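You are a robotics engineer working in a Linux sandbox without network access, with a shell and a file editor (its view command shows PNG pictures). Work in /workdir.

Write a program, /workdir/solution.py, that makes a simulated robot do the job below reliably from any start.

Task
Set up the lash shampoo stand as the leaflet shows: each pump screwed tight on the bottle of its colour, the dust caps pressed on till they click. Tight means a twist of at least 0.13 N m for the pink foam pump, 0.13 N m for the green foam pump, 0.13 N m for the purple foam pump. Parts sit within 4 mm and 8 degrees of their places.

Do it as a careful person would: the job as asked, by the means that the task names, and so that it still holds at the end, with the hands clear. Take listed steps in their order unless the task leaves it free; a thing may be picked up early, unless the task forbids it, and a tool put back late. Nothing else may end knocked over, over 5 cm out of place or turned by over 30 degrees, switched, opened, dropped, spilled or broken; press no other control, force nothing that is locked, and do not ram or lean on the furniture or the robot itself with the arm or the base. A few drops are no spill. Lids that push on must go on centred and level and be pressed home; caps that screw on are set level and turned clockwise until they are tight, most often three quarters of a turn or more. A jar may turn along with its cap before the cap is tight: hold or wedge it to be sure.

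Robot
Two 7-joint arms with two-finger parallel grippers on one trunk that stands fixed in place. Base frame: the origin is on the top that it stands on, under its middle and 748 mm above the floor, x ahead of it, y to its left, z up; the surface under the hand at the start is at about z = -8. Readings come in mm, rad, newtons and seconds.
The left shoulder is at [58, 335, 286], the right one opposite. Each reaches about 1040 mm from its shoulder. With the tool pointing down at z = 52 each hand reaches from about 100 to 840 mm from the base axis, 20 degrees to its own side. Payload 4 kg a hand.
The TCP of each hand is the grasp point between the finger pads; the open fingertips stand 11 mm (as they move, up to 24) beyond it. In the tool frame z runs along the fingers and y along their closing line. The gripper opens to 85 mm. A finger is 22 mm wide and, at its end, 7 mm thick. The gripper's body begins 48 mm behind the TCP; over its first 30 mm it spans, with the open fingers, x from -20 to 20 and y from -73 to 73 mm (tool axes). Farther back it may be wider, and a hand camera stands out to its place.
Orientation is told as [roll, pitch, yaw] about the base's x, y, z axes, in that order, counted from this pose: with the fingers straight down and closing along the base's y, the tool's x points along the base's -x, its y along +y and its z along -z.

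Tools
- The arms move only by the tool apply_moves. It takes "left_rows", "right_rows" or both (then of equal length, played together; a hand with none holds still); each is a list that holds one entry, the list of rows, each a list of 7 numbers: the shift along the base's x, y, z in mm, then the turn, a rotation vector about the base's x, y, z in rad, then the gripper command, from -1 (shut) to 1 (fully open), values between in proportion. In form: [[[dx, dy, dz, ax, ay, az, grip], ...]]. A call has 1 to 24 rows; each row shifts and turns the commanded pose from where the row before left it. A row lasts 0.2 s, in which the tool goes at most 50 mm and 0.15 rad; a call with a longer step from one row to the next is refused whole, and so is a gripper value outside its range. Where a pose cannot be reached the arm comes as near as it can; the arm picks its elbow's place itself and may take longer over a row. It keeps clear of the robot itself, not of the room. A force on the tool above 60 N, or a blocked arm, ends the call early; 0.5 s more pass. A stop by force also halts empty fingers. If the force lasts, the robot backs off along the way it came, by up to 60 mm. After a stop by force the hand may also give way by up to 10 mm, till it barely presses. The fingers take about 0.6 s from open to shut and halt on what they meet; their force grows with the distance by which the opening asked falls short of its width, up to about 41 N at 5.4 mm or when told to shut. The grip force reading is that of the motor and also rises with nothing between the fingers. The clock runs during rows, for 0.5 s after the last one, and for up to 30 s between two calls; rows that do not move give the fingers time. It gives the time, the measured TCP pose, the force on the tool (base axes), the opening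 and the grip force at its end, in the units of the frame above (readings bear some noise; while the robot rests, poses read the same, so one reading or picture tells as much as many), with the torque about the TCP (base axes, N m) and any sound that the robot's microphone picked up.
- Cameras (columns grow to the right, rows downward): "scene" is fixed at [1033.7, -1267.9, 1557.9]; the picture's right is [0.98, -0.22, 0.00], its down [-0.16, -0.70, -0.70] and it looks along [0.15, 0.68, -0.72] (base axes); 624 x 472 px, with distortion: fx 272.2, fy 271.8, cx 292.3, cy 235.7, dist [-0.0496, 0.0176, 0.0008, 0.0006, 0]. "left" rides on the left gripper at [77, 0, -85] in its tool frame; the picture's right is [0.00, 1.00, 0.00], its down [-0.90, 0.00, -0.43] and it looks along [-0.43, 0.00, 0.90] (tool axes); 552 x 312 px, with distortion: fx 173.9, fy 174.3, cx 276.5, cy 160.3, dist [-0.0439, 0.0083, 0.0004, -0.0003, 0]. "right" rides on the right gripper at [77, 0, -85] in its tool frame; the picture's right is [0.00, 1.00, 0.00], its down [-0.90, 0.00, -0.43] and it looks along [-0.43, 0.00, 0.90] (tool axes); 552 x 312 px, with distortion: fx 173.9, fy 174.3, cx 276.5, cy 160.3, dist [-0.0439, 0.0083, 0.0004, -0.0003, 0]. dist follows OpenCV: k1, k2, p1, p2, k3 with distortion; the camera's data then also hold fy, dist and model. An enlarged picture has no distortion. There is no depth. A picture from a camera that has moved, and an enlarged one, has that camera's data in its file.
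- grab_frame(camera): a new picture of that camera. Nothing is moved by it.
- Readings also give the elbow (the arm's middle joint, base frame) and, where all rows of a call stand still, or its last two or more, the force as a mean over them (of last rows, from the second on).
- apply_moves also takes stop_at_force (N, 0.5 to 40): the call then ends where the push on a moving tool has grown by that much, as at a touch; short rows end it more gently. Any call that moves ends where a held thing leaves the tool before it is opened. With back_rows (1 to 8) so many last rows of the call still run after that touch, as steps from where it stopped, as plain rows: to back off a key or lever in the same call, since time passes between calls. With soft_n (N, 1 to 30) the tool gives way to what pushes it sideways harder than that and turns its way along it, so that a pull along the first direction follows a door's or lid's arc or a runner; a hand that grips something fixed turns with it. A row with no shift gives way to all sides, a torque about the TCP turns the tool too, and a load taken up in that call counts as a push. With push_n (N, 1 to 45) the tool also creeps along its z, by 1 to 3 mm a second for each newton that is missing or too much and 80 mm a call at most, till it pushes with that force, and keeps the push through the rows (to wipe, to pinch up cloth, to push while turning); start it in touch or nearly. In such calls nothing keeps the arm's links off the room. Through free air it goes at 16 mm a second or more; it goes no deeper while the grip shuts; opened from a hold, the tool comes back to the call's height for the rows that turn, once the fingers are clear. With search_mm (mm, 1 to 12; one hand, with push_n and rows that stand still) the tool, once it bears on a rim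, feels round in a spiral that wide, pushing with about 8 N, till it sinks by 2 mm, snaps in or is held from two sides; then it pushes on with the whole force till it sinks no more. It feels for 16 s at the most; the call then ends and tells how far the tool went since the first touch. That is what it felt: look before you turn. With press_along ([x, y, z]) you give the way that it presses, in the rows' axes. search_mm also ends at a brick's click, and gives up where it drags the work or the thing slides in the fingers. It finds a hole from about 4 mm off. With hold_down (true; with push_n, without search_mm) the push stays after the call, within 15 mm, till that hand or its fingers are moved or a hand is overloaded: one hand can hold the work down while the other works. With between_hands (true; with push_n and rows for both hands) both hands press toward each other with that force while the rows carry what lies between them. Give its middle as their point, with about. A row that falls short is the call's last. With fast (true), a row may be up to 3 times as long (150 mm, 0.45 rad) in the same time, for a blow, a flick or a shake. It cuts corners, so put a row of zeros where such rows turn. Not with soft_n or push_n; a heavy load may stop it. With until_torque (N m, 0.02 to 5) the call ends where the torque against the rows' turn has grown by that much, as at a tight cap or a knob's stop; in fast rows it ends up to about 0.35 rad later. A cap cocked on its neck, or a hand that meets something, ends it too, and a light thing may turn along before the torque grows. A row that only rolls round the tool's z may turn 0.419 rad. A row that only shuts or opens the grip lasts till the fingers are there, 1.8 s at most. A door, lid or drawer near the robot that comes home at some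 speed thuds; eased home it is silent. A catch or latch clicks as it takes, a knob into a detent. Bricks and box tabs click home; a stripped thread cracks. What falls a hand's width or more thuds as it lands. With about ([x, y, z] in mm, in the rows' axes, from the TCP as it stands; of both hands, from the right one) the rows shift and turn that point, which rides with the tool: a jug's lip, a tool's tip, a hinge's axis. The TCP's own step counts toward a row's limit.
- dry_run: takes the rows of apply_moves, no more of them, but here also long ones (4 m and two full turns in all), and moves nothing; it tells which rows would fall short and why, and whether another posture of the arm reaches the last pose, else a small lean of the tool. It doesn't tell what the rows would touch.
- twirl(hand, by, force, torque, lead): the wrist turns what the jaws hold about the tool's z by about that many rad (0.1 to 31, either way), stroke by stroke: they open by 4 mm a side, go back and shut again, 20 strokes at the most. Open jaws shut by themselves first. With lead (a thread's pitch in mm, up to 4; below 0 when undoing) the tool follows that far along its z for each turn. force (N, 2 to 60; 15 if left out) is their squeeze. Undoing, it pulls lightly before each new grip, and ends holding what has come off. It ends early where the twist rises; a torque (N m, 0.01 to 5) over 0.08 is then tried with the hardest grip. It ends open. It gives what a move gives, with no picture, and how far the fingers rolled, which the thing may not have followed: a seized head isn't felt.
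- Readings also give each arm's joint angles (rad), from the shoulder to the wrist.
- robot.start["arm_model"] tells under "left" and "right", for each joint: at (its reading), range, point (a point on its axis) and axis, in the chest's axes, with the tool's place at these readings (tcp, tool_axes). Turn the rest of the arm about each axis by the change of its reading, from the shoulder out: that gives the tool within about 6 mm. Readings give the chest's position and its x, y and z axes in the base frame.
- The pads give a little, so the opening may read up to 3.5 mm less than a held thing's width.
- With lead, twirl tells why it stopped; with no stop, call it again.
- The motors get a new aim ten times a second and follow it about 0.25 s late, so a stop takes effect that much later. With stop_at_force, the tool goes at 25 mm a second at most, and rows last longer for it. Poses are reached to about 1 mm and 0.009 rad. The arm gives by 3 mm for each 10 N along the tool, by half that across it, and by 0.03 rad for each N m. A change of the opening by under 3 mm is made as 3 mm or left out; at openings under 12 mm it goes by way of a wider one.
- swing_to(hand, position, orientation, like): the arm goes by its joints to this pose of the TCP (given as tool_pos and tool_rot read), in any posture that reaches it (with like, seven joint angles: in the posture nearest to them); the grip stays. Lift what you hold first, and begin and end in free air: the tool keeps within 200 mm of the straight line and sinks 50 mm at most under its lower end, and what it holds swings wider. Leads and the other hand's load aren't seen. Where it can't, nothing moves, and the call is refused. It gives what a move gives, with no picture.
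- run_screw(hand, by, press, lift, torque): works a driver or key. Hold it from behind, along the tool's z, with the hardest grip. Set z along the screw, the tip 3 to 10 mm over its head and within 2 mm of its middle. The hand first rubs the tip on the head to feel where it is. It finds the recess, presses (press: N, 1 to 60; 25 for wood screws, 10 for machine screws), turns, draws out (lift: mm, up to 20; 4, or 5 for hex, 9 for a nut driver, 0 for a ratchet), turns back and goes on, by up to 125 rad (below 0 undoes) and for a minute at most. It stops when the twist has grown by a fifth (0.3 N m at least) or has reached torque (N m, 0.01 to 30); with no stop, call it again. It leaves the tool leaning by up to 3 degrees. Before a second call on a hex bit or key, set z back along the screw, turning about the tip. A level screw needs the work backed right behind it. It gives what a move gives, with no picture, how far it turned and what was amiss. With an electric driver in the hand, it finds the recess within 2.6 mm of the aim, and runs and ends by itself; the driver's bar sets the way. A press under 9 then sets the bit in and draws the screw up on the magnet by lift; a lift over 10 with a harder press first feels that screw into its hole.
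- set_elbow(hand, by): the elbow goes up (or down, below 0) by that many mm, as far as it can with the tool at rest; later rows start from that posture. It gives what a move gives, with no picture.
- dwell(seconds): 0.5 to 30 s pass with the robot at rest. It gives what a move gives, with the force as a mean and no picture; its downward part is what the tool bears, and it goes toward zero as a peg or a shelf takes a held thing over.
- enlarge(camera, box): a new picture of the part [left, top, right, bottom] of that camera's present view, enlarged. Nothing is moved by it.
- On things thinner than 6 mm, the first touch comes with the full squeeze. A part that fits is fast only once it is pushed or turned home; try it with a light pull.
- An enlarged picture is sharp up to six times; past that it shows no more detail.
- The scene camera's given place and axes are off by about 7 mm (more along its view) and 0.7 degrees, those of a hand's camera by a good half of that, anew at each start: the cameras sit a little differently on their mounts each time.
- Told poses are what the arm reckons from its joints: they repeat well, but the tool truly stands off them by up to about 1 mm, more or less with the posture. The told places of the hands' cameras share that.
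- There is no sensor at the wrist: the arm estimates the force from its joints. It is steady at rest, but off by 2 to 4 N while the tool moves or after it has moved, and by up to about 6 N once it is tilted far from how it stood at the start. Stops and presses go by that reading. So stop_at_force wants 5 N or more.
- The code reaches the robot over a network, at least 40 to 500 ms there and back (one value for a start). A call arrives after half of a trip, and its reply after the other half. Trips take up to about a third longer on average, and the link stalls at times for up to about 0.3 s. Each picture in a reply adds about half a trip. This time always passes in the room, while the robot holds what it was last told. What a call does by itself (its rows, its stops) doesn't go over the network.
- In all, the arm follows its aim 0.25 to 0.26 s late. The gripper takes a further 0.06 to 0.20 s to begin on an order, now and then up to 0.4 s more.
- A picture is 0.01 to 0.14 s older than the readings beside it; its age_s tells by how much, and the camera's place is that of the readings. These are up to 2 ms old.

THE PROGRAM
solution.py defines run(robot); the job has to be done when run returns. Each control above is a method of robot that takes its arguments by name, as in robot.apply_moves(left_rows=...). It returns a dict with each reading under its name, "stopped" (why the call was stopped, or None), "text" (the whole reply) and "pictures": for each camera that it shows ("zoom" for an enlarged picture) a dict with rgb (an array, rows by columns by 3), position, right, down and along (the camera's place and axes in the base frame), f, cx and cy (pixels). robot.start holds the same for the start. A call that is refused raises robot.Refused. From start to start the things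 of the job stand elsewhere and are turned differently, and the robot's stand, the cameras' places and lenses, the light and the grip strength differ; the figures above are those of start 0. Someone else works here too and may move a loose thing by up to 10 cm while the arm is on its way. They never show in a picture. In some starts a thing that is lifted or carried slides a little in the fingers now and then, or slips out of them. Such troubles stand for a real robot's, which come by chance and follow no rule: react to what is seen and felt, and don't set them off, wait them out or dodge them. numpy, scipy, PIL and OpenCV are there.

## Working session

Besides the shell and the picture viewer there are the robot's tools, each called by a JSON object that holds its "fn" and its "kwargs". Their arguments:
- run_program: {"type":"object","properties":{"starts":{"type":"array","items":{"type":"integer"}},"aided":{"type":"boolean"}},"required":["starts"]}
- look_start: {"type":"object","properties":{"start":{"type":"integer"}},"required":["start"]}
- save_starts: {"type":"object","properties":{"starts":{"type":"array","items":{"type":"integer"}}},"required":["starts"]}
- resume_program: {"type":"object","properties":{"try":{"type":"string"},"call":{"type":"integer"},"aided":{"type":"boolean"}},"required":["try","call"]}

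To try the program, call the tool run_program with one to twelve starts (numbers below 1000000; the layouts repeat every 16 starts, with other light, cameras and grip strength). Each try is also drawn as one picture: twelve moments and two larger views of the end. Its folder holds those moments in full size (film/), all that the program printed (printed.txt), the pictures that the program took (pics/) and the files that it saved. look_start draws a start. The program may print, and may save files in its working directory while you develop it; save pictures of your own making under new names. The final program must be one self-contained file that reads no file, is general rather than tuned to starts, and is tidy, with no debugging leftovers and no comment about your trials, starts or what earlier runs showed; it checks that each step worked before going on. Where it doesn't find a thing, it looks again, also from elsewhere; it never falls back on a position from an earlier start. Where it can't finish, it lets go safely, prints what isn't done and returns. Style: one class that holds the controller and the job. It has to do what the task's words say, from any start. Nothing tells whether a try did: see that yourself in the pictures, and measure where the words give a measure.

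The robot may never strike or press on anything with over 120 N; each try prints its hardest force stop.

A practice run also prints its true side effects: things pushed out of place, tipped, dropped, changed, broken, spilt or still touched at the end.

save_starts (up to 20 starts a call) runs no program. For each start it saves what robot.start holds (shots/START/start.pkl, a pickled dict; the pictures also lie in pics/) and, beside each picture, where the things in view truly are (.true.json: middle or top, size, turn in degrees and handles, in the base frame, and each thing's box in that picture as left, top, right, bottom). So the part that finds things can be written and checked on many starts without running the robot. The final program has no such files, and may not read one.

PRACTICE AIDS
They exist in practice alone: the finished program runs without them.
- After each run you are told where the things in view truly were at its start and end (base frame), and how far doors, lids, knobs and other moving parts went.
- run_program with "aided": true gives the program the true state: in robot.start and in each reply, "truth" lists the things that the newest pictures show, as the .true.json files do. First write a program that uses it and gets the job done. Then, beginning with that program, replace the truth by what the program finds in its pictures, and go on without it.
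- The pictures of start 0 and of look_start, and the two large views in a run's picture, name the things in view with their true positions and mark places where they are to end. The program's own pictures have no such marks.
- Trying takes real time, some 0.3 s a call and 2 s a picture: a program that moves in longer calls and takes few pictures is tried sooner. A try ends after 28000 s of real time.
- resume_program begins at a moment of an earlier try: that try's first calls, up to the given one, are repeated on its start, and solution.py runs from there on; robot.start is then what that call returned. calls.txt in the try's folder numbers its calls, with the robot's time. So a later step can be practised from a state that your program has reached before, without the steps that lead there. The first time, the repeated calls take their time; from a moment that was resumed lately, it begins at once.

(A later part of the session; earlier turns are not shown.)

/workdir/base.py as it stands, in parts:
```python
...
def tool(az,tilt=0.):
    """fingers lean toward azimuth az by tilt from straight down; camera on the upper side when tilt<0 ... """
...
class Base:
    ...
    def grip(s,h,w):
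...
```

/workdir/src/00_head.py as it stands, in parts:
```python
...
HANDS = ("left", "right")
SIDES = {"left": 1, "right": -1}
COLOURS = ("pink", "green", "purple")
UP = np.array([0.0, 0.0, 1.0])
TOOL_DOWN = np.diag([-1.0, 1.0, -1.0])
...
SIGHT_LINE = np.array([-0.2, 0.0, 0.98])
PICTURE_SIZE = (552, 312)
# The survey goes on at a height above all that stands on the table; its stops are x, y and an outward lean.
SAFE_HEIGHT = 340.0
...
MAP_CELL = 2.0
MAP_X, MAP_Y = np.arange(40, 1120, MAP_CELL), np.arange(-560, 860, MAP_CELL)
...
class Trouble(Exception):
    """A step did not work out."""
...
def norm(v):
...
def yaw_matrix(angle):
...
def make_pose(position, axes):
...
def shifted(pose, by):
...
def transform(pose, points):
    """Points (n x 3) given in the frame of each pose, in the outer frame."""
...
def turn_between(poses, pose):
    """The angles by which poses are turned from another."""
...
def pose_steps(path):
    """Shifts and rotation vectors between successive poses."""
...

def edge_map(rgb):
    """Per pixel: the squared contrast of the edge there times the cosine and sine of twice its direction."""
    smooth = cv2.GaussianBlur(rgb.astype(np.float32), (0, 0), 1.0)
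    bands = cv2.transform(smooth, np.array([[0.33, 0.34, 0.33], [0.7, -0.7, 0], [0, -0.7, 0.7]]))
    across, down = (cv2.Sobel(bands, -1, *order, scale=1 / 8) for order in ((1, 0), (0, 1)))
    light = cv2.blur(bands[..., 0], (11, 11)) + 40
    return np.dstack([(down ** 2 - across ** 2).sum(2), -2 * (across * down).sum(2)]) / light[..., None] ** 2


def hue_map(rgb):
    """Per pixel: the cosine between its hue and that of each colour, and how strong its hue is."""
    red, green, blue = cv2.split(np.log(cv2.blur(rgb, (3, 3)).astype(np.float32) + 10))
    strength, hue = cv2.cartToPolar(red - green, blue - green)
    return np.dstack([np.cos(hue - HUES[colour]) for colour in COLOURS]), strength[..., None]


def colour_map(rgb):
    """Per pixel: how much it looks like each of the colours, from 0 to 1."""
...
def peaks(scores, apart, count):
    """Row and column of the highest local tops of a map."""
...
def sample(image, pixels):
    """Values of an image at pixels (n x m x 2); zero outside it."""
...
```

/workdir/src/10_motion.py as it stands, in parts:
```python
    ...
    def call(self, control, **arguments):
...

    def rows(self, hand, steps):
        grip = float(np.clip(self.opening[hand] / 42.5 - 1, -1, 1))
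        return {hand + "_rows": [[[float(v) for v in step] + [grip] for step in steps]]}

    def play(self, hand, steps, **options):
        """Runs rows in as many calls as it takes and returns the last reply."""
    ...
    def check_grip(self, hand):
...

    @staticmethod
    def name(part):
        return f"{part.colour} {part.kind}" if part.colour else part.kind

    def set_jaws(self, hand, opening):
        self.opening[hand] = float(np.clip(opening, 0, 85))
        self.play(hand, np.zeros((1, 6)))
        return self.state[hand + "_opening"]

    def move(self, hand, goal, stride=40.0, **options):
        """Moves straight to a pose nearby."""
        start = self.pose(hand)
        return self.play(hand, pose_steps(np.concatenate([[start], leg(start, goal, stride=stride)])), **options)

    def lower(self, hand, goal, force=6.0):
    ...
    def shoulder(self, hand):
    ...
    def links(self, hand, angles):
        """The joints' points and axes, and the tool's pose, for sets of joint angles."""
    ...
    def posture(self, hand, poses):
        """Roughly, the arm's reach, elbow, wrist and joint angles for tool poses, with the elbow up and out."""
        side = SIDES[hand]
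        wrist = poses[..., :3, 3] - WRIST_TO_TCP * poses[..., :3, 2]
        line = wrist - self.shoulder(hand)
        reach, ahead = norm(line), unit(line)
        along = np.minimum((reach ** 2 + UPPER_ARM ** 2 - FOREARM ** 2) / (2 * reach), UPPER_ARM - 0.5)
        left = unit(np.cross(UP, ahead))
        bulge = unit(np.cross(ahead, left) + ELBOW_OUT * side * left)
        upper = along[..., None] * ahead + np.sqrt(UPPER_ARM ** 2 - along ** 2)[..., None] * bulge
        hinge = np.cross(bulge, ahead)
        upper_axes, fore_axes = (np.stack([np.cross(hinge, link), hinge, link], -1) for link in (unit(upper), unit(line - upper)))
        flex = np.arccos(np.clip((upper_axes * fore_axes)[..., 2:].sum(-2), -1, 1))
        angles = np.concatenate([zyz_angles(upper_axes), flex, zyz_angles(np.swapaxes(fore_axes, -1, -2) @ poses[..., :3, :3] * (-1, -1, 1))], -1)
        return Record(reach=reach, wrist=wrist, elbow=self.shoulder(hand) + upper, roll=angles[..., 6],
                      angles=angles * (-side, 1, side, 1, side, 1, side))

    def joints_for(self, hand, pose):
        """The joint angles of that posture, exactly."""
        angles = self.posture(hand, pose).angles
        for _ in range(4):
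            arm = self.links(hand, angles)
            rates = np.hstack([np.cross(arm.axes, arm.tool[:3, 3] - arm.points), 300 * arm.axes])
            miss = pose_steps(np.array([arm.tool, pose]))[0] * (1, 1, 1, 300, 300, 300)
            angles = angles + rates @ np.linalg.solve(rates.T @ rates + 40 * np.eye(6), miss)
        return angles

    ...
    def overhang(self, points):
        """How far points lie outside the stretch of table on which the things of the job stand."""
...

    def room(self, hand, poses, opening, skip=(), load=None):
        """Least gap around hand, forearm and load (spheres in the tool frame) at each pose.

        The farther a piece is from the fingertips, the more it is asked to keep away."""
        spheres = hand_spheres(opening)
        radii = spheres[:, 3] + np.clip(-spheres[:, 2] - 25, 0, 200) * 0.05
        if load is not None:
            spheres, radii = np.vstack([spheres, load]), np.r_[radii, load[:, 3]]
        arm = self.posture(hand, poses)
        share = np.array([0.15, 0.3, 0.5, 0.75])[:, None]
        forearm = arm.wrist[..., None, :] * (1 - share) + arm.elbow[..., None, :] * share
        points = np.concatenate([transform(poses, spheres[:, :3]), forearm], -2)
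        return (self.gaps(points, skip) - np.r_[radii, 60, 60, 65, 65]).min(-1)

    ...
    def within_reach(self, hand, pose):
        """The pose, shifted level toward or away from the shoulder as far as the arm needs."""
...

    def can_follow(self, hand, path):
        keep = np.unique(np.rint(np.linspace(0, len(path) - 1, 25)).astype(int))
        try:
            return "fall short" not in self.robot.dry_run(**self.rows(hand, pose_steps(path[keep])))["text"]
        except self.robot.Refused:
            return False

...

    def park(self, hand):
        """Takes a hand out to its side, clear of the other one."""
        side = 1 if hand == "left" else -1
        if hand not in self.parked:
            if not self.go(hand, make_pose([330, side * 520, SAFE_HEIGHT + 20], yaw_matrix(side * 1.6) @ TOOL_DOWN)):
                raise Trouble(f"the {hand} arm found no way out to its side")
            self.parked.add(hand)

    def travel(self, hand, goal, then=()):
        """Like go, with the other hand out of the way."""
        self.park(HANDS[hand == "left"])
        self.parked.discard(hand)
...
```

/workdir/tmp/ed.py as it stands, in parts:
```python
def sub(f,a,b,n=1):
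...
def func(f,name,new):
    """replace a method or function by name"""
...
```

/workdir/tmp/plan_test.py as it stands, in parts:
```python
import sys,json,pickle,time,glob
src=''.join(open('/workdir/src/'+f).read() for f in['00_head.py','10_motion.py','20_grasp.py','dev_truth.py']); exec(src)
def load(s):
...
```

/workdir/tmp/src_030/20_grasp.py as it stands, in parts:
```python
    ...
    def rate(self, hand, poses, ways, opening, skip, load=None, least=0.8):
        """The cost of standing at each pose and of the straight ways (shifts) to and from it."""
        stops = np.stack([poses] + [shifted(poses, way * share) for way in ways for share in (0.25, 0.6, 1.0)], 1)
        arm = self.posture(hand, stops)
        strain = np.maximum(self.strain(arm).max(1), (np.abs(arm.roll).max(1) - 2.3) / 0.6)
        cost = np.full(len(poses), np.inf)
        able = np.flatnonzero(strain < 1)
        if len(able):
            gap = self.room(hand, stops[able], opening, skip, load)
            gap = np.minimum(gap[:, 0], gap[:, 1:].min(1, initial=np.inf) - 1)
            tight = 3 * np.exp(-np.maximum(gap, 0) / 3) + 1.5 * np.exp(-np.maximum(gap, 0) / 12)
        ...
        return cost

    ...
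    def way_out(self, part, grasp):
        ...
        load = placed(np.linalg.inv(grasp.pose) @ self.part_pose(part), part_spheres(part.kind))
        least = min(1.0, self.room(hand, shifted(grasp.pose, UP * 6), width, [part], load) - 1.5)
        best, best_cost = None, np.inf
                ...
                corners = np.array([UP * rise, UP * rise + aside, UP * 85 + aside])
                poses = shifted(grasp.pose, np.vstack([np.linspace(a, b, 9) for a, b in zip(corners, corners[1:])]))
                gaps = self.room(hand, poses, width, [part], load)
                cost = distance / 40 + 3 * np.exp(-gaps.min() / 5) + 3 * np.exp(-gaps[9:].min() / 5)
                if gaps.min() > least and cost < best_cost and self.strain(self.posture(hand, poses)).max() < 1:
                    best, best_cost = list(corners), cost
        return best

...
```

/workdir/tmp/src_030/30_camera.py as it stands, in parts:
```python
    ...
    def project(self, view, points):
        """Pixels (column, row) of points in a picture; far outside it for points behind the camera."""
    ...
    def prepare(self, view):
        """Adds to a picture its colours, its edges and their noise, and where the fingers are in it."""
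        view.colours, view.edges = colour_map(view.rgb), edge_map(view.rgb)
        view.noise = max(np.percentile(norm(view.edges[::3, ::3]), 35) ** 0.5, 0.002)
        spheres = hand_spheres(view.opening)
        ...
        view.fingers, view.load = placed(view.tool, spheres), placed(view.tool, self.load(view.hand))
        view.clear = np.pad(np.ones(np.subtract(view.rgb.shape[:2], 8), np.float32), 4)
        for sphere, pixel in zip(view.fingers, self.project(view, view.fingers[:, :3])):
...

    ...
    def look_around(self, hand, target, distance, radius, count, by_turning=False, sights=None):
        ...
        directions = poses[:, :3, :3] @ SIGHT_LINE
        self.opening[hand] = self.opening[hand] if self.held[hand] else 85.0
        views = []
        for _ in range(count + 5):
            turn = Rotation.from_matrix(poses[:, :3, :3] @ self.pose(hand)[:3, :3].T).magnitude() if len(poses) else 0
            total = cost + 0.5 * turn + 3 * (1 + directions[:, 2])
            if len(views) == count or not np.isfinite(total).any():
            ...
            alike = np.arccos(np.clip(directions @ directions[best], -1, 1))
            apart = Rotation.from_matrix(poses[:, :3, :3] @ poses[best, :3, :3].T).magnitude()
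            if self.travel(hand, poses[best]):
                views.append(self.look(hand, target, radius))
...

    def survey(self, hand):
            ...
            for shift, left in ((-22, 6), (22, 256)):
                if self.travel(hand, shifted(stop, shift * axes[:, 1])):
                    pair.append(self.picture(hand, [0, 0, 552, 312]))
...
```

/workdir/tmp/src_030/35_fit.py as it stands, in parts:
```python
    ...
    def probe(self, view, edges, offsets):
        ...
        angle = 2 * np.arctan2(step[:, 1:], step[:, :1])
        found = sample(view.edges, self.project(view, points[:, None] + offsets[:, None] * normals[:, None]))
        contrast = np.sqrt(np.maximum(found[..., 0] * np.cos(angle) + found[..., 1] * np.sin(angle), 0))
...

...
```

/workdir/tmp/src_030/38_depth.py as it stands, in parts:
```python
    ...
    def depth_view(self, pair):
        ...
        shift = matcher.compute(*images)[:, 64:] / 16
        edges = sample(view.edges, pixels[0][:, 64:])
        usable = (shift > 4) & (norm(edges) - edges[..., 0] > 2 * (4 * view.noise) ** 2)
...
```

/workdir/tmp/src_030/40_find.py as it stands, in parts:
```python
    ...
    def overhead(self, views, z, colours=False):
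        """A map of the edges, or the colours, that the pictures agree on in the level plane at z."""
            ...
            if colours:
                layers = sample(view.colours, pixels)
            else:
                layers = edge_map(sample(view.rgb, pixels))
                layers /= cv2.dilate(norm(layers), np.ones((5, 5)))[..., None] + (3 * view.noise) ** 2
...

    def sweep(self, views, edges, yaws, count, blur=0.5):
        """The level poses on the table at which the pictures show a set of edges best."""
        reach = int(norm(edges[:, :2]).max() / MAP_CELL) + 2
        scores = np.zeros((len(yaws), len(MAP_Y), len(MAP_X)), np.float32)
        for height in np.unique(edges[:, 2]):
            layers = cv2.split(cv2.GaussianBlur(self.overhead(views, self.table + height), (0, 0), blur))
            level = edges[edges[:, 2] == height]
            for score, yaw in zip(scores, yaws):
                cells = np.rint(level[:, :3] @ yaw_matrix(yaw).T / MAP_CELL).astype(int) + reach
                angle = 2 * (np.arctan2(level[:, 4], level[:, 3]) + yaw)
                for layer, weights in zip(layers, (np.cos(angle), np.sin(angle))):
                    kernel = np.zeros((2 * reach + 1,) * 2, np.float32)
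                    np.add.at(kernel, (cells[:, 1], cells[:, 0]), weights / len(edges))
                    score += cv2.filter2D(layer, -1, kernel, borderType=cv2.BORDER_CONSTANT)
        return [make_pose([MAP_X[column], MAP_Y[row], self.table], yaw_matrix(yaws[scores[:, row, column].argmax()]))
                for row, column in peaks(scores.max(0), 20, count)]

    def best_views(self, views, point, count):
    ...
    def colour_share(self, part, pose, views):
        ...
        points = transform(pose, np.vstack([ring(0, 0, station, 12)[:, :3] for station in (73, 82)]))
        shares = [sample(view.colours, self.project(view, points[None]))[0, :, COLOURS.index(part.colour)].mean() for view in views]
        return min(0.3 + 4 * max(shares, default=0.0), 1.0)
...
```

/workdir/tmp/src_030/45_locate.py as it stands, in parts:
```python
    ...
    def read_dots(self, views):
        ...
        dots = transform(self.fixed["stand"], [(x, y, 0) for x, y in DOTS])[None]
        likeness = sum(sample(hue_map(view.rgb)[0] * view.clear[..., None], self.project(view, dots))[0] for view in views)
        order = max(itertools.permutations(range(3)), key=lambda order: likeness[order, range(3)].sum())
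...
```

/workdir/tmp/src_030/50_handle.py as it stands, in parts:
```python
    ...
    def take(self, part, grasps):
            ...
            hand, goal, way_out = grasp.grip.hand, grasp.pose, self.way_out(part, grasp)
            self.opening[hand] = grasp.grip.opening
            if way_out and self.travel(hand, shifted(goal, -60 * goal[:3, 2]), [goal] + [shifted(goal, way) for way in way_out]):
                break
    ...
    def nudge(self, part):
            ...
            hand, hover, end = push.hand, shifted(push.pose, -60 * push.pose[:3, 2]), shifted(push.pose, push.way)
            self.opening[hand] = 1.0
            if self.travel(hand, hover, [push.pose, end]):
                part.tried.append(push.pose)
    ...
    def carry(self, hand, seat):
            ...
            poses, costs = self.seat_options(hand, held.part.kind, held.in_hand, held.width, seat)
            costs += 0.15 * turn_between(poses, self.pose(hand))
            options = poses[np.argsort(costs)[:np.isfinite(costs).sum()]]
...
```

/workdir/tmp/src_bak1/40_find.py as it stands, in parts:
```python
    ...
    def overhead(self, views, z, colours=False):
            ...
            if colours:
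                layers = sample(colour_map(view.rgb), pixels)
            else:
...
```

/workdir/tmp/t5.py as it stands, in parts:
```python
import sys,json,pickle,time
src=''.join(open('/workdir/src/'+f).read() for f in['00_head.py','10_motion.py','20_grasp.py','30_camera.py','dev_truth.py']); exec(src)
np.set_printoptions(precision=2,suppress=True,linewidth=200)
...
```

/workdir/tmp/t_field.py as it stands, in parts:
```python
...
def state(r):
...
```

```bash
cd /workdir; dmesg 2>/dev/null | grep -i -E 'out of memory|killed' | cut -c1-170 | tail -5; python3 - <<'E'
exec(open('tmp/ed.py').read())
F='10_motion.py'
func(F,'joints_for','''
    def solve(self, hand, pose, angles):
        """The joint angles, near to the given ones, that take the tool to a pose or as near to it as they can."""
        low, high = np.transpose(self.arm_model[hand]["range"])
        for _ in range(12):
            arm = self.links(hand, angles)
            rates = np.hstack([np.cross(arm.axes, arm.tool[:3, 3] - arm.points), 300 * arm.axes])
            miss = pose_steps(np.array([arm.tool, pose]))[0] * (1, 1, 1, 300, 300, 300)
            if norm(miss) < 0.05:
                break
            change = rates @ np.linalg.solve(rates.T @ rates + (40 + 30 * norm(miss)) * np.eye(6), miss)
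            angles = np.clip(angles + change / max(1, norm(change) / 0.4), low + (0.02, 0.02, 0.02, 0.15, 0.02, 0.02, 0.02), high - 0.02)
        return angles
''')
func(F,'swing','')
func(F,'strain','''
    @staticmethod
    def strain(posture):
        """Zero for an easy posture, rising to one at the joints' ends."""
        azimuth, _, _, _, twist, bend, roll = np.moveaxis(np.abs(posture.angles), -1, 0)
        return np.max([np.zeros_like(bend), (posture.reach - 670) / 58, (340 - posture.reach) / 75, (azimuth - 2.3) / 0.6,
                       twist - 1.6, (bend - 1.65) / 0.33, (0.55 - bend) / 0.35, (roll - 2.3) / 0.6], axis=0)
''')
sub(F,'''return Record(reach=reach, wrist=wrist, elbow=self.shoulder(hand) + upper, roll=angles[..., 6],
                      angles=angles * (-side, 1, side, 1, side, 1, side))''','''return Record(reach=reach, elbow=self.shoulder(hand) + upper, wrist=wrist, tool=poses,
                      angles=angles * (-side, 1, side, 1, side, 1, side))''')
sub(F,'''    def room(self, hand, poses, opening, skip=(), load=None):
        """Least gap around hand, forearm and load (spheres in the tool frame) at each pose.''','''    def room(self, arm, opening, skip=(), load=None):
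        """Least gap around hand, forearm and load (spheres in the tool frame) for each posture of an arm.''')
sub(F,'''        arm = self.posture(hand, poses)
        share = np.array([0.15''','''        share = np.array([0.15''')
sub(F,'transform(poses, spheres[:, :3]), forearm','transform(arm.tool, spheres[:, :3]), forearm')
sub(F,'''    def rows(self, hand, steps):''','''    def angles(self, hand):
        return np.array(self.state[hand + "_joint angles"])

    def rows(self, hand, steps):''')
func(F,'routes','''
    def stops_between(self, hand, first, last):
        """Joint angles, without the first, that cut a swing into short ones whose ends lie in a line."""
        stops = np.linspace(first, last, int(np.abs(last - first)[:6].max() / 1.0) + 2)
        tools = self.links(hand, stops).tool
        line = make_pose(np.linspace(tools[0, :3, 3], tools[-1, :3, 3], len(stops)), tools[:, :3, :3])
        return [self.solve(hand, self.within_reach(hand, pose), angles) for pose, angles in zip(line[1:-1], stops[1:-1])] + [last]

    def route(self, hand, goal):
        """The joint angles at the stops of a free way to a pose: a low one, that keeps a load over the table."""
        joints = np.array([self.angles(hand), self.solve(hand, goal, self.posture(hand, goal).angles)])
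        ends, opening, load = self.links(hand, joints), self.state[hand + "_opening"], self.load(hand)
        if norm(ends.tool[1, :3, 3] - goal[:3, 3]) > 3:
            return None
        wanted = min(14.0, self.room(ends, opening, load=load).min() - 1.5)
        for leeway, lift in itertools.product((30, 120, None) if len(load) else (None,), (None, 0, 30, 60, 120, 190, 270)):
            rises = np.zeros(2) if lift is None else ends.tool[:, 2, 3].max() + lift - ends.tool[:, 2, 3]
            first, last = (self.solve(hand, self.within_reach(hand, shifted(end, UP * rise)), angles) if rise else angles
                           for end, rise, angles in zip(ends.tool, rises, joints))
            stops = [joints[0]]
            for corner in (first, last, joints[1]):
                stops += self.stops_between(hand, stops[-1], corner) if norm(corner - stops[-1]) > 0 else []
            arm = self.links(hand, np.vstack([joints] + [np.linspace(a, b, int(norm(b - a) / 0.03) + 3) for a, b in zip(stops, stops[1:])]))
            if leeway and self.overhang(arm.tool[:, :3, 3]).max() > max(*self.overhang(ends.tool[:, :3, 3]), -90) + leeway:
                continue
            if self.room(arm, opening, load=load).min() >= wanted:
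                return stops[1:]
        return None
''')
func(F,'can_follow','''
    def can_follow(self, hand, poses):
        """Whether the arm can go straight through these poses from where it is."""
        steps = pose_steps(np.array([self.pose(hand), *poses]))
        return "fall short" not in self.robot.dry_run(**self.rows(hand, steps))["text"]
''')
func(F,'go','''
    def go(self, hand, goal):
        """Swings an arm to a pose by a free way, and tells whether there was one."""
        stops = self.route(hand, goal)
        for angles in stops or ():
            pose = self.links(hand, angles).tool
            try:
                reply = self.call("swing_to", hand=hand, position=pose[:3, 3].tolist(), like=angles.tolist(),
                                  orientation=Rotation.from_matrix(pose[:3, :3] @ TOOL_DOWN).as_euler("xyz").tolist())
            except self.robot.Refused:
                return False
            self.check_grip(hand)
            if reply["stopped"]:
                raise Trouble(f"the {hand} arm was stopped on its way: {reply['stopped']}")
        return stops is not None
''')
func(F,'park','''
    def park(self, hand):
        """Takes a hand out to its side, clear of the other one."""
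        side = SIDES[hand]
        if hand not in self.parked:
            poses = make_pose([330, side * 520, SAFE_HEIGHT + 20], yaw_matrix(np.radians(np.arange(0, 360, 45))) @ TOOL_DOWN)
            rolls = self.posture(hand, poses).angles[:, 6]
            if not any(self.go(hand, pose) for pose in poses[np.argsort(np.abs(rolls - self.angles(hand)[6] / 2))[:3]]):
                raise Trouble(f"the {hand} arm found no way out to its side")
            self.parked.add(hand)
''')
func(F,'travel','''
    def travel(self, hand, goal, then=(), opening=None):
        """With the other hand out of the way, goes to a pose and sets the jaws.

        Tells whether the arm got there and can go on through the poses in 'then'."""
        self.park(HANDS[hand == "left"])
        self.parked.discard(hand)
        if not self.go(hand, goal) or (len(then) and not self.can_follow(hand, then)):
            return False
        if opening not in (None, self.opening[hand]) and not self.held[hand]:
            self.set_jaws(hand, opening)
        return True

    def effort(self, hand, poses):
        """The largest turn of a joint on the way to each pose."""
        return np.abs(self.posture(hand, poses).angles - self.angles(hand)).max(-1)
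''')
G='20_grasp.py'
sub(G,'''        arm = self.posture(hand, stops)
        strain = np.maximum(self.strain(arm).max(1), (np.abs(arm.roll).max(1) - 2.3) / 0.6)
''','''        strain = self.strain(self.posture(hand, stops)).max(1)
''')
sub(G,'self.room(hand, stops[able], opening','self.room(self.posture(hand, stops[able]), opening')
sub(G,'self.room(hand, shifted(grasp.pose, UP * 6), width','self.room(self.posture(hand, shifted(grasp.pose, UP * 6)), width')
sub(G,'''                poses = shifted(grasp.pose, np.vstack([np.linspace(a, b, 9) for a, b in zip(corners, corners[1:])]))
                gaps = self.room(hand, poses, width, [part], load)''','''                arm = self.posture(hand, shifted(grasp.pose, np.vstack([np.linspace(a, b, 9) for a, b in zip(corners, corners[1:])])))
                gaps = self.room(arm, width, [part], load)''')
sub(G,'self.strain(self.posture(hand, poses)).max() < 1:\n                    best','self.strain(arm).max() < 1:\n                    best')
H='00_head.py'
func(H,'blend',''); func(H,'paced','')
func(H,'leg','''
def leg(start, goal, stride):
    """The rows of a straight move that starts and ends gently."""
    whole = pose_steps(np.array([start, goal]))[0]
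    count = int(np.ceil(1.2 * max(norm(whole[:3]) / stride, norm(whole[3:]) / 0.14)))
    weights = np.r_[0.45, np.ones(count - 1), 0.45] if count > 2 else np.ones(max(count, 1))
    return np.outer(weights / weights.sum(), whole)
''')
func(F,'move','''
    def move(self, hand, goal, stride=40.0, **options):
        """Moves straight to a pose nearby."""
        return self.play(hand, leg(self.pose(hand), goal, stride), **options)
''')
C='30_camera.py'
sub(C,'''        self.opening[hand] = self.opening[hand] if self.held[hand] else 85.0
''','')
sub(C,'''            turn = Rotation.from_matrix(poses[:, :3, :3] @ self.pose(hand)[:3, :3].T).magnitude() if len(poses) else 0
            total = cost + 0.5 * turn + 3''','''            total = cost + 0.5 * self.effort(hand, poses) + 3''')
sub(C,'apart = Rotation.from_matrix(poses[:, :3, :3] @ poses[best, :3, :3].T).magnitude()','apart = turn_between(poses, poses[best])')
sub(C,'self.travel(hand, poses[best])','self.travel(hand, poses[best], opening=85.0)')
sub(C,'''        side = 1 if hand == "left" else -1
        self.opening[hand] = 85.0
        self.move(hand, shifted(self.pose(hand), UP * (SAFE_HEIGHT - self.pose(hand)[2, 3])))
        pairs, close = [], []''','''        side, pairs, close = SIDES[hand], [], []''')
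sub(C,'shifted(stop, shift * axes[:, 1]))','shifted(stop, shift * axes[:, 1]), opening=85.0)')
K='50_handle.py'
sub(K,'''            self.opening[hand] = grasp.grip.opening
            if way_out and self.travel(hand, shifted(goal, -60 * goal[:3, 2]), [goal] + [shifted(goal, way) for way in way_out]):''','''            if way_out and self.travel(hand, shifted(goal, -60 * goal[:3, 2]), [goal, *shifted(goal, way_out)], grasp.grip.opening):''')
sub(K,'''            self.opening[hand] = 1.0
            if self.travel(hand, hover, [push.pose, end]):''','''            if self.travel(hand, hover, [push.pose, end], 1.0):''')
sub(K,'0.15 * turn_between(poses, self.pose(hand))','0.15 * self.effort(hand, poses)')

# memory
func(H,'edge_map','''
def edge_map(rgb):
    """Per pixel: the contrast of the edge there times the cosine and sine of twice its direction."""
    smooth = cv2.GaussianBlur(rgb.astype(np.float32), (0, 0), 1.0)
    bands = cv2.transform(smooth, np.array([[0.33, 0.34, 0.33], [0.7, -0.7, 0], [0, -0.7, 0.7]]))
    across, down = (cv2.Sobel(bands, -1, *order, scale=1 / 8) for order in ((1, 0), (0, 1)))
    light = cv2.blur(bands[..., 0], (11, 11)) + 40
    squared = np.dstack([(down ** 2 - across ** 2).sum(2), -2 * (across * down).sum(2)])
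    return squared * (CONTRAST_UNIT / light / np.sqrt(norm(squared) + 1e-6))[..., None]


def squared_edges(edges):
    edges = edges.astype(np.float32)
    return edges * np.hypot(edges[..., :1], edges[..., 1:])
''')
sub(H,'PICTURE_SIZE = (552, 312)','PICTURE_SIZE, CONTRAST_UNIT = (552, 312), 10000')
sub(C,'''        """Adds to a picture its colours, its edges and their noise, and where the fingers are in it."""
        view.colours, view.edges = colour_map(view.rgb), edge_map(view.rgb)
        view.noise = max(np.percentile(norm(view.edges[::3, ::3]), 35) ** 0.5, 0.002)''','''        """Adds to a picture its edges and their noise, and where the fingers are in it."""
        view.edges = np.rint(edge_map(view.rgb)).astype(np.int16)
        view.noise = max(float(np.percentile(norm(view.edges[::3, ::3]), 35)), 0.002 * CONTRAST_UNIT)''')
sub(C,'np.subtract(view.rgb.shape[:2], 8), np.float32)','np.subtract(view.rgb.shape[:2], 8), np.uint8)')
sub('35_fit.py','found = sample(view.edges, self.project(view, points[:, None] + offsets[:, None] * normals[:, None]))','found = squared_edges(sample(view.edges, self.project(view, points[:, None] + offsets[:, None] * normals[:, None])))')
sub('38_depth.py','edges = sample(view.edges, pixels[0][:, 64:])','edges = squared_edges(sample(view.edges, pixels[0][:, 64:]))')
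N='40_find.py'
sub(N,'layers = sample(view.colours, pixels)','layers = sample(colour_map(view.rgb), pixels)')
sub(N,'layers = edge_map(sample(view.rgb, pixels))','layers = squared_edges(edge_map(sample(view.rgb, pixels)))')
sub(N,'''        shares = [sample(view.colours, self.project(view, points[None]))[0, :, COLOURS.index(part.colour)].mean() for view in views]''','''        samples = [sample(cv2.blur(view.rgb, (3, 3)), self.project(view, points[None])) for view in views]
        shares = [colour_map(rgb)[..., COLOURS.index(part.colour)].mean() for rgb in samples]''')
sub(N,'layers = sample(colour_map(view.rgb), pixels)','layers = colour_map(sample(cv2.blur(view.rgb, (3, 3)), pixels))')
sub(H,'np.log(cv2.blur(rgb, (3, 3)).astype(np.float32) + 10)','np.log(rgb.astype(np.float32) + 10)')
sub('45_locate.py','''        likeness = sum(sample(hue_map(view.rgb)[0] * view.clear[..., None], self.project(view, dots))[0] for view in views)''','''        likeness = sum(sample(hue_map(cv2.blur(view.rgb, (3, 3)))[0] * view.clear[..., None], self.project(view, dots))[0]
                       for view in views)''')
func(N,'sweep','''
    def sweep(self, views, edges, yaws, count, blur=0.5):
        """The level poses on the table at which the pictures show a set of level edges best."""
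        reach = int(norm(edges[:, :2]).max() / MAP_CELL) + 2
        layers = cv2.split(cv2.GaussianBlur(self.overhead(views, self.table + edges[0, 2]), (0, 0), blur))
        best, best_yaw = np.zeros((2, *layers[0].shape), np.float32)
        for yaw in yaws:
            cells = np.rint(edges[:, :3] @ yaw_matrix(yaw).T / MAP_CELL).astype(int) + reach
            angle, score = 2 * (np.arctan2(edges[:, 4], edges[:, 3]) + yaw), 0
            for layer, weights in zip(layers, (np.cos(angle), np.sin(angle))):
                kernel = np.zeros((2 * reach + 1,) * 2, np.float32)
                np.add.at(kernel, (cells[:, 1], cells[:, 0]), weights / len(edges))
                score += cv2.filter2D(layer, -1, kernel, borderType=cv2.BORDER_CONSTANT)
            best_yaw[score > best], best = yaw, np.maximum(best, score)
        return [make_pose([MAP_X[column], MAP_Y[row], self.table], yaw_matrix(best_yaw[row, column]))
                for row, column in peaks(best, 20, count)]
''')
E
grep -n 'stroke\|jaws\|Setback\|recognise.*pump\|stand moved' runs/030_start50/printed.txt | cut -d']' -f2- | cut -c1-150 | sed -n 12,75p
```

```text
  jaws 0.0 29.3 44.4
  stroke left [4.7 1. ] z [449.1 -19.6 125.6] w 29.3 [-0.02] mean -0.020
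  jaws 0.0 29.3 44.2
  stroke left [4.7 1. ] z [450.5 -19.3 124.7] w 29.3 [0.11] mean 0.110
  jaws 0.0 28.8 44.0
  stroke left [4.7 1. ] z [450.9 -20.4 124. ] w 29.3 [0.01] mean 0.010
  jaws 0.0 28.8 43.8
  stroke left [2. 8.] z [451.4 -19.9 125.4] w 29.3 [0.3, 0.24, 0.04, 0.12, 0.22, 0.02, 0.05, 0.12] mean 0.139
  jaws 0.0 28.8 43.7
  stroke left [2. 8.] z [451.1 -19.8 127.2] w 28.8 [0.18, 0.09, 0.08, 0.17, 0.13, 0.11, 0.06, 0.22] mean 0.130
  jaws 0.0 26.7 43.8
  jaws 0.0 29.3 44.2
  stroke left [2. 8.] z [451.1 -19.5 125.8] w 29.3 [0.17, 0.04, 0.06, 0.12, 0.12, 0.07, 0.16, 0.0] mean 0.092
93:Setback: the pink pump did not come tight.
  recognise pink pump 4.0 [419, 423] True 0.34 col 1.00 [450.3 -18.4  81.7] moved [ 0.8  0.6 -2.8] err [-0.7 -0.4 -0.8] tilt 0/0 yaw -116.0
  recognise purple pump 2.0 [419, 423] True 0.27 col 1.00 [623.8  39.9  19.7] moved [-2.8 -0.2  1.6] err [-2.5 -0.9  2.5] tilt 94/90 yaw 44.0
  stand moved 1.2 score 0.30 err [-0.4 -0.1 -1. ] tilt 0/0 yaw -39.0
  jaws 0.0 29.3 43.6
  stroke left [4.7 1. ] z [452.  -20.7 126.6] w 29.3 [0.05] mean 0.050
  jaws 0.0 28.4 43.8
  stroke left [4.7 1. ] z [451.4 -20.  127.9] w 28.0 [0.01] mean 0.010
  jaws 0.0 20.4 43.4
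  jaws 0.0 28.8 44.3
  stroke left [4.7 1. ] z [451.9 -20.6 127.2] w 29.3 [-0.04] mean -0.040
  jaws 0.0 26.0 43.6
  jaws 0.0 29.3 43.7
  stroke left [2. 8.] z [451.6 -21.2 126.9] w 29.3 [0.01, 0.1, -0.07, 0.0, 0.15, -0.06, -0.02, -0.02] mean 0.011
  jaws 0.0 26.7 43.9
  jaws 0.0 29.3 43.2
  stroke left [2. 8.] z [452.6 -19.8 125.6] w 29.3 [0.03, -0.01, 0.03, 0.14, 0.03, 0.1, 0.03, 0.12] mean 0.059
  jaws 0.0 28.4 43.9
  stroke left [2. 8.] z [451.6 -20.1 128. ] w 28.0 [0.19, 0.02, 0.09, 0.06, 0.07, 0.11, 0.13, 0.2] mean 0.109
116:Setback: the pink pump did not come tight.
  recognise pink pump 4.0 [524, 528] True 0.30 col 1.00 [450.6 -19.9  82.1] moved [-0.  -0.2 -4.7] err [-0.4  0.1 -0.4] tilt 0/0 yaw 175.0
  recognise purple pump 2.0 [524, 528] True 0.29 col 1.00 [624.3  40.5  19.7] moved [ 0.5  0.5 -0. ] err [-2.  -0.4  2.4] tilt 93/90 yaw 44.0
  stand moved 1.0 score 0.37 err [-0.7  0.3 -1. ] tilt 0/0 yaw -40.0
  jaws 0.0 20.4 44.1
  jaws 0.0 29.5 44.2
  stroke left [4.7 1. ] z [453.7 -21.8 126. ] w 29.3 [0.19] mean 0.190
  jaws 0.0 29.3 43.5
  stroke left [4.7 1. ] z [453.1 -21.5 127.3] w 29.3 [0.08] mean 0.080
  jaws 0.0 26.0 43.8
  jaws 0.0 29.3 44.1
  stroke left [4.7 1. ] z [453.4 -21.4 126. ] w 29.3 [0.15] mean 0.150
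  jaws 0.0 28.8 43.5
  stroke left [2. 8.] z [453.4 -20.6 127.2] w 28.8 [0.02, 0.16, 0.11, 0.01, 0.16, 0.13, 0.06, 0.02] mean 0.084
  jaws 0.0 26.7 43.1
  jaws 0.0 29.3 43.8
  stroke left [2. 8.] z [452.9 -20.4 127.1] w 29.3 [0.24, 0.13, 0.01, 0.09, 0.07, 0.07, 0.1, -0.04] mean 0.084
  jaws 0.0 20.4 43.4
  jaws 0.0 29.3 43.8
  stroke left [2. 8.] z [452.8 -20.4 127. ] w 28.8 [0.15, 0.14, 0.05, 0.16, 0.03, 0.0, 0.02, 0.19] mean 0.092
140:Setback: the pink pump did not come tight.
  recognise pink pump 4.0 [632, 636] True 0.37 col 1.00 [452.7 -19.4  81.6] moved [ 1.1  0.7 -4.2] err [-0.3  0.6 -0.9] tilt 0/0 yaw 106.0
  recognise purple pump 2.0 [632, 636] True 0.26 col 1.00 [624.   40.3  19.8] moved [-0.4 -0.1  0.1] err [-2.4 -0.4  2.5] tilt 94/90 yaw 44.0
  stand moved 1.4 score 0.31 err [-0.9  0.2 -1. ] tilt 0/0 yaw -40.0
  jaws 0.0 20.4 43.9
  jaws 0.0 29.3 43.7
  stroke left [4.7 1. ] z [454.8 -21.5 125.5] w 29.3 [0.16] mean 0.160
  jaws 0.0 29.3 44.1
  stroke left [4.7 1. ] z [454.4 -21.7 127. ] w 28.8 [0.11] mean 0.110
  jaws 0.0 26.5 43.5
  jaws 0.0 29.3 43.2
  stroke left [4.7 1. ] z [454.5 -21.3 126.5] w 29.3 [0.11] mean 0.110
```

```bash
cd /workdir; ls runs | head -40 | tr '\n' ' '; for d in runs/0[012]*_start0; do echo $d $(tail -1 $d/calls.txt) $(grep -c -i -E 'tilt|lean|wedge' $d/printed.txt); done 2>/dev/null | tail -30; cat exp.py | head -70; for s in 50 56 57 49 51; do grep -m1 -B1 -A3 'screw' runs/030_start$s/printed.txt | cut -c1-120; done
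```

```text
002_start1 003_start0 004_start0 005_start0 006_start0 007_start1 007_start10 007_start11 007_start13 007_start2 007_start3 007_start4 007_start5 007_start6 007_start7 007_start8 007_start9 009_start0 010_start0 011_start0 012_start0 013_start0 014_start0 015_start0 016_start0 017_start0 018_start0 019_start0 020_start0 021_start0 022_start0 023_start0 024_start0 025_start0 026_start0 027_start17 027_start18 027_start19 027_start20 027_start21 runs/003_start0 7 0.8 s enlarge 1
runs/004_start0 16 7.0 s enlarge 0
runs/005_start0 22 23.8 s enlarge 0
runs/006_start0 20 28.6 s swing_to 2
runs/009_start0 68 92.7 s apply_moves 0
runs/010_start0 85 108.1 s apply_moves 0
runs/011_start0 70 93.7 s apply_moves 0
runs/012_start0 82 107.8 s grab_frame 0
runs/013_start0 103 135.4 s grab_frame 0
runs/014_start0 127 164.0 s grab_frame 0
runs/015_start0 134 167.8 s enlarge 0
runs/016_start0 141 179.1 s enlarge 0
runs/017_start0 164 197.8 s enlarge 0
runs/018_start0 207 251.2 s dwell 0
runs/019_start0 223 270.8 s apply_moves 0
runs/020_start0 221 271.6 s apply_moves 0
runs/021_start0 333 383.4 s apply_moves 0
runs/022_start0 284 332.6 s enlarge 0
runs/023_start0 324 376.0 s enlarge 0
runs/024_start0 401 383.1 s dry_run 0
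runs/025_start0 370 437.9 s enlarge 4
runs/026_start0 190 207.6 s apply_moves 0
def run(robot):
    b=Base(robot)
    P=np.array(b.T('pump tray')[0]['centre'])
    b.zoom('scene',P,240)
    P=np.array(b.T('foamer stand')[0]['centre'])
    b.zoom('scene',P,600)
[330 446s cpu93]  recognise pink pump 4.0 [327, 330] True 0.36 col 1.00 [449.3 -20.5  87.2] moved [-0.2 -0.4 -1.4] err [
[330 446s cpu93] screw pink pump
[334 454s cpu93]  stand moved 1.5 score 0.39 err [-0.4 -0.3 -1. ] tilt 0/0 yaw -39.0
[339 462s cpu93]  jaws 0.0 29.3 44.4
[342 473s cpu93]  stroke left [4.7 1. ] z [449.1 -19.6 125.6] w 29.3 [-0.02] mean -0.020
[479 706s cpu115]  recognise green pump 4.0 [476, 479] True 0.39 col 1.00 [422.3  17.1  85.2] moved [0.2 0.5 0.5] err [0
[479 706s cpu115] screw green pump
[483 714s cpu115]  stand moved 0.4 score 0.43 err [-0.2  0.3 -0.2] tilt 0/0 yaw 105.0
[489 723s cpu115]  jaws 0.0 29.7 59.6
[492 734s cpu115]  stroke left [4.7 1. ] z [422.4  16.5 124.6] w 29.7 [0.21] mean 0.210
[324 494s cpu89]  recognise purple pump 4.0 [321, 324] True 0.34 col 1.00 [431.4  47.2  86.7] moved [-1.2 -0.5 -0.7] err
[324 494s cpu89] screw purple pump
[328 503s cpu89]  stand moved 0.7 score 0.52 err [ 0.6 -0.2 -0.1] tilt 0/0 yaw 141.0
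[334 512s cpu89]  jaws 0.0 29.2 89.9
[337 523s cpu89]  stroke left [4.7 1. ] z [432.6  47.3 127. ] w 29.2 [-0.22] mean -0.220
[1578 2629s cpu320]  recognise pink pump 4.0 [1575, 1578] True 0.33 col 0.82 [444.8 -87.7  88.2] moved [ 0.  -0.5  0.2] 
[1578 2629s cpu320] screw pink pump
[1582 2638s cpu320]  stand moved 0.4 score 0.55 err [ 0.8  0.7 -0.2] tilt 0/0 yaw 59.0
[1586 2645s cpu320]  jaws 0.0 29.1 57.7
[1589 2657s cpu320]  stroke left [4.7 1. ] z [445.3 -88.5 126.4] w 29.1 [-0.1] mean -0.100
[339 619s cpu84] stand moved 2.4 score 0.56 err [ 0.  -0.3  0.8] tilt 0/0 yaw -107.0
[339 619s cpu84] screw green pump
[342 624s cpu84]  stand moved 0.5 score 0.46 err [-0.4 -0.4  0.8] tilt 0/0 yaw -107.0
[348 634s cpu85]  jaws 0.0 29.1 52.7
[351 646s cpu85]  stroke right [4.7 1. ] z [458.3  -4.3 123.3] w 29.1 [0.35] mean 0.350
```

```bash
cd /workdir; sed -n '/^def run/,$p' runs/025_start0/solution.py | head -50; cut -c1-200 runs/025_start0/printed.txt | head -40; sed -n '/^def run/,$p' runs/023_start0/solution.py | head -40;  cut -c1-200 runs/023_start0/printed.txt | head -20
```

```text
def run(robot):
    j=setup(robot); j.opening['left']=52; j.opening['right']=12
    np.set_printoptions(precision=1,suppress=True,linewidth=200)
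    j.stand=make_pose([461,-52.3,24],yaw_matrix(np.radians(-64.7)))
    j.parts=[p for p in j.parts if not(p.kind=='pump' and p.colour=='green')]
    for p in j.parts:
        if p.kind=='pump': p.foot=transform(j.stand,[(*POCKETS[p.colour],-12.5)])[0]; p.axis=UP
    j.park('right')
    for k,br in enumerate([c for c in j.parts if c.kind=='brush']):
        foot=transform(j.stand,[(*BRUSH_HOLES[k],-24)])[0]
        G=j.direct_grasps(br,foot,45,['stand'],hands=['right']); print([(g.hand,round(np.degrees(g.slant)),round(g.cost,1)) for g in G[:8]])
        h=j.xtake(br,G); j.robot.grab_frame(camera=h)
        goal=j.xplace(h,foot,45,['stand']); j.settle(h,shifted(goal,UP*29+np.array([k*1.5,0,0]))); j.robot.grab_frame(camera=h); j.tr(['brush','foamer stand'])
        j.move(h,shifted(goal,-UP*8),stop_at_force=6); j.say('in',h); print('height',j.pose(h)[2,3]-goal[2,3])
        if j.pose(h)[2,3]-goal[2,3]>15:
            j.play(h,np.zeros((3,6)),push_n=8,search_mm=4); j.say('search',h); print(j.state['text'][-300:]); print('height',j.pose(h)[2,3]-goal[2,3])
            j.play(h,np.zeros((3,6)),push_n=1)
        j.xrelease(h,foot); j.tr(['brush','foamer stand']); j.snap(foot+UP*50,80)
[('right', 24, np.float64(2.0)), ('right', 24, np.float64(2.0)), ('right', 24, np.float64(2.1)), ('right', 24, np.float64(2.4)), ('right', 24, np.float64(2.4)), ('right', 24, np.float64(2.4)), ('right
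brush None right 24.000000000000004 -1 6.0 29.999999999999996 2.0358677609084146
[387] down: p=[254.4, -244.8, 65.4] F=[-1.5, 0.2, -1.1] M=[-0.07, -0.12, 0.26] w=20.8 g=0.1 []
[390] shut: p=[252.9, -244.9, 65.9] F=[-1.3, 0.2, -1.1] M=[-0.13, -0.07, 0.35] w=12.4 g=39.9 []
[391] lifted: p=[253.4, -245.2, 111.3] F=[0.1, 1.2, -1.2] M=[-0.25, 0.04, 0.25] w=12.4 g=39.3 []
[('foamer stand', [461.0, -52.0, 8.0], -65.0, 0), ('cleansing brush', [419.0, -34.0, 77.0], -151.0, 0)]
[405] in: p=[418.8, -33.9, 67.9] F=[-1.5, 1.1, 1.1] M=[-0.23, 0.0, -0.12] w=12.4 g=39.8 ["stopped in row 2 (right hand): the force on the tool changed by as much as was asked; the commanded pose now l
height 0.41872725414440026
[('foamer stand', [460.0, -53.0, 8.0], -64.0, 0), ('cleansing brush', [419.0, -34.0, 49.0], -151.0, 0)]
[('right', 12, np.float64(2.3)), ('right', 12, np.float64(2.3)), ('right', 12, np.float64(2.3)), ('right', 12, np.float64(2.4)), ('right', 12, np.float64(2.4)), ('right', 12, np.float64(2.4)), ('right
brush None right 12.000000000000002 1 6.0 345.0 2.263640247981343
[413] down: p=[305.8, -185.4, 65.9] F=[-1.0, 0.4, -0.7] M=[0.05, -0.05, 0.04] w=20.5 g=0.1 []
[415] shut: p=[306.5, -185.4, 65.6] F=[-0.5, 0.3, -0.6] M=[-0.02, 0.07, 0.08] w=12.7 g=39.6 []
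[416] lifted: p=[306.3, -185.1, 112.2] F=[-0.4, -0.7, -0.7] M=[0.06, 0.15, -0.02] w=12.7 g=38.7 []
[('foamer stand', [460.0, -53.0, 8.0], -64.0, 0), ('cleansing brush', [419.0, -34.0, 49.0], -151.0, 0), ('cleansing brush', [452.0, -96.0, 78.0], -86.0, 0)]
[425] in: p=[450.5, -95.5, 91.6] F=[-1.0, 0.9, -0.6] M=[-0.12, -0.19, -0.17] w=12.7 g=39.6 ["stopped in row 1 (right hand): the force on the tool changed by as much as was asked; the commanded pose no
height 23.731114395597146
[435] search: p=[455.8, -95.4, 67.5] F=[-1.5, 0.5, -0.9] M=[-0.19, -0.02, -0.15] w=12.7 g=38.9 ['the right tool went since the first touch: [4.4, -0.6, -24.1]', 'stopped in row 3 (right hand): it sank
.014, -4.189]
the right tool went since the first touch: [4.4, -0.6, -24.1]
chest position: [-0.2, 0.1, 285.8]
chest axes: [[1.0, 0.0, 0.0], [0.0, 1.0, 0.0], [0.0, 0.0, 1.0]]
stopped in row 3 (right hand): it sank and bears again, or is held from two sides; the commanded pose is now the measured one
height -0.36888560440284834
[('foamer stand', [464.0, -52.0, 8.0], -62.0, 0), ('cleansing brush', [423.0, -35.0, 49.0], -149.0, 0), ('cleansing brush', [456.0, -95.0, 49.0], -87.0, 1)]
def run(robot):
    j=setup(robot); j.opening['left']=52; j.opening['right']=40
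    np.set_printoptions(precision=1,suppress=True,linewidth=200)
    j.parts=[p for p in j.parts if not(p.kind=='pump' and p.colour=='green')]
    p=[p for p in j.parts if p.kind=='pump' and p.colour=='pink'][0]; p.foot=np.array([442,13.7,11.5]); p.axis=UP
    h='right'; j.move(h,shifted(j.pose(h),UP*70)); j.park('left')
    cap=[c for c in j.parts if c.kind=='cap'][0]; foot=p.foot+UP*86.5
    g=j.direct_grasps(cap,foot,45,[p],hands=['right'])[0]; goal=j.grasp_pose(cap,g); print(np.degrees(g.slant))
    j.opening[h]=48; assert j.travel(h,shifted(goal,-60*goal[:3,2]),[goal]); j.robot.grab_frame(camera=h); j.settle(h,goal)
    for w in(36.5,33.5,30.5):
        j.set_jaws(h,w); j.say('shut',h)
    j.held[h]=Record(part=cap,in_hand=np.linalg.inv(j.pose(h))@j.part_pose(cap),grasp=g,upright=True); cap.foot=None
    j.move(h,shifted(j.pose(h),UP*45)); j.robot.grab_frame(camera=h)
    goal=j.xplace(h,foot,45,[p]); j.settle(h,shifted(goal,UP*35)); j.robot.grab_frame(camera=h)
    j.move(h,shifted(goal,-UP*3),stop_at_force=6); j.say('on',h); print('height',j.pose(h)[2,3]-goal[2,3]); j.tr(['cap'])
    j.set_jaws(h,46); j.say('open',h); j.held[h]=None; j.move(h,shifted(j.pose(h),UP*45)); j.tr(['cap']); j.snap(foot,60)
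    j.set_jaws(h,12); q=j.pose(h); q[2,3]=foot[2]+34+24.4+10; j.move(h,q)
    j.move(h,shifted(q,-UP*14),stop_at_force=5); j.say('touch',h)
    for P in (5,10,15,20,25,30,35,40):
        j.play(h,np.zeros((3,6)),push_n=P); j.say('push',h)
    j.move(h,shifted(j.pose(h),UP*60)); j.tr(['cap','pink f']); j.snap(foot,60)
0.0
[347] shut: p=[645.2, 1.1, 23.7] F=[-1.0, 1.4, -0.4] M=[-0.22, -0.11, 0.0] w=36.9 g=0.0 []
[349] shut: p=[645.2, 1.1, 23.8] F=[-0.9, 1.4, -0.4] M=[-0.22, -0.11, 0.0] w=34.7 g=2.0 []
[350] shut: p=[645.2, 1.1, 23.8] F=[-0.9, 1.4, -0.2] M=[-0.21, -0.09, 0.0] w=34.7 g=21.5 []
[359] on: p=[442.5, 14.5, 129.7] F=[-0.4, 1.2, -1.8] M=[-0.14, -0.13, -0.06] w=34.7 g=21.8 ['heard: snap', "stopped in row 2 (right hand): the force on the tool changed by as much as was asked; the co
height 0.6999999999999886
[('clear dust cap', [442.0, 14.0, 115.0], -6.0, 0)]
[360] open: p=[441.6, 13.5, 130.7] F=[-0.7, 1.1, -1.2] M=[-0.18, -0.05, -0.04] w=45.6 g=0.1 []
[('clear dust cap', [442.0, 14.0, 115.0], -6.0, 0)]
[365] touch: p=[442.5, 14.2, 155.9] F=[-0.3, 0.8, 0.7] M=[-0.17, 0.06, 0.05] w=12.1 g=0.1 ["stopped in row 1 (right hand): the force on the tool changed by as much as was asked; the commanded pose now
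[366] push: p=[442.4, 14.5, 155.8] F=[-0.2, -0.1, 5.4] M=[-0.17, 0.05, 0.03] w=12.1 g=0.1 []
[368] push: p=[442.5, 14.7, 155.7] F=[-0.8, -0.6, 10.0] M=[-0.21, 0.07, -0.02] w=12.1 g=0.3 []
[369] push: p=[442.5, 14.5, 155.6] F=[-1.4, -1.0, 15.0] M=[-0.18, 0.11, -0.03] w=12.1 g=0.1 []
[370] push: p=[442.8, 15.4, 155.4] F=[-2.3, -1.7, 20.0] M=[-0.21, 0.19, -0.02] w=12.1 g=0.6 []
[371] push: p=[443.3, 15.8, 155.4] F=[-3.1, -2.1, 25.0] M=[-0.29, 0.27, 0.03] w=12.1 g=0.9 []
[372] push: p=[443.4, 16.2, 155.2] F=[-3.4, -3.1, 30.0] M=[-0.3, 0.27, 0.06] w=12.4 g=1.0 []
[374] push: p=[443.7, 16.5, 155.2] F=[-4.2, -3.9, 34.8] M=[-0.31, 0.31, 0.07] w=12.4 g=2.1 []
[375] push: p=[443.6, 16.3, 155.1] F=[-5.0, -4.1, 39.9] M=[-0.33, 0.33, 0.08] w=12.4 g=2.4 []
[('pink foamer bottle', [443.0, 15.0, 47.0], -50.0, 0), ('pink foam pump', [443.0, 15.0, 69.0], -95.0, 0), ('clear dust cap', [443.0, 15.0, 115.0], -6.0, 0)]
```

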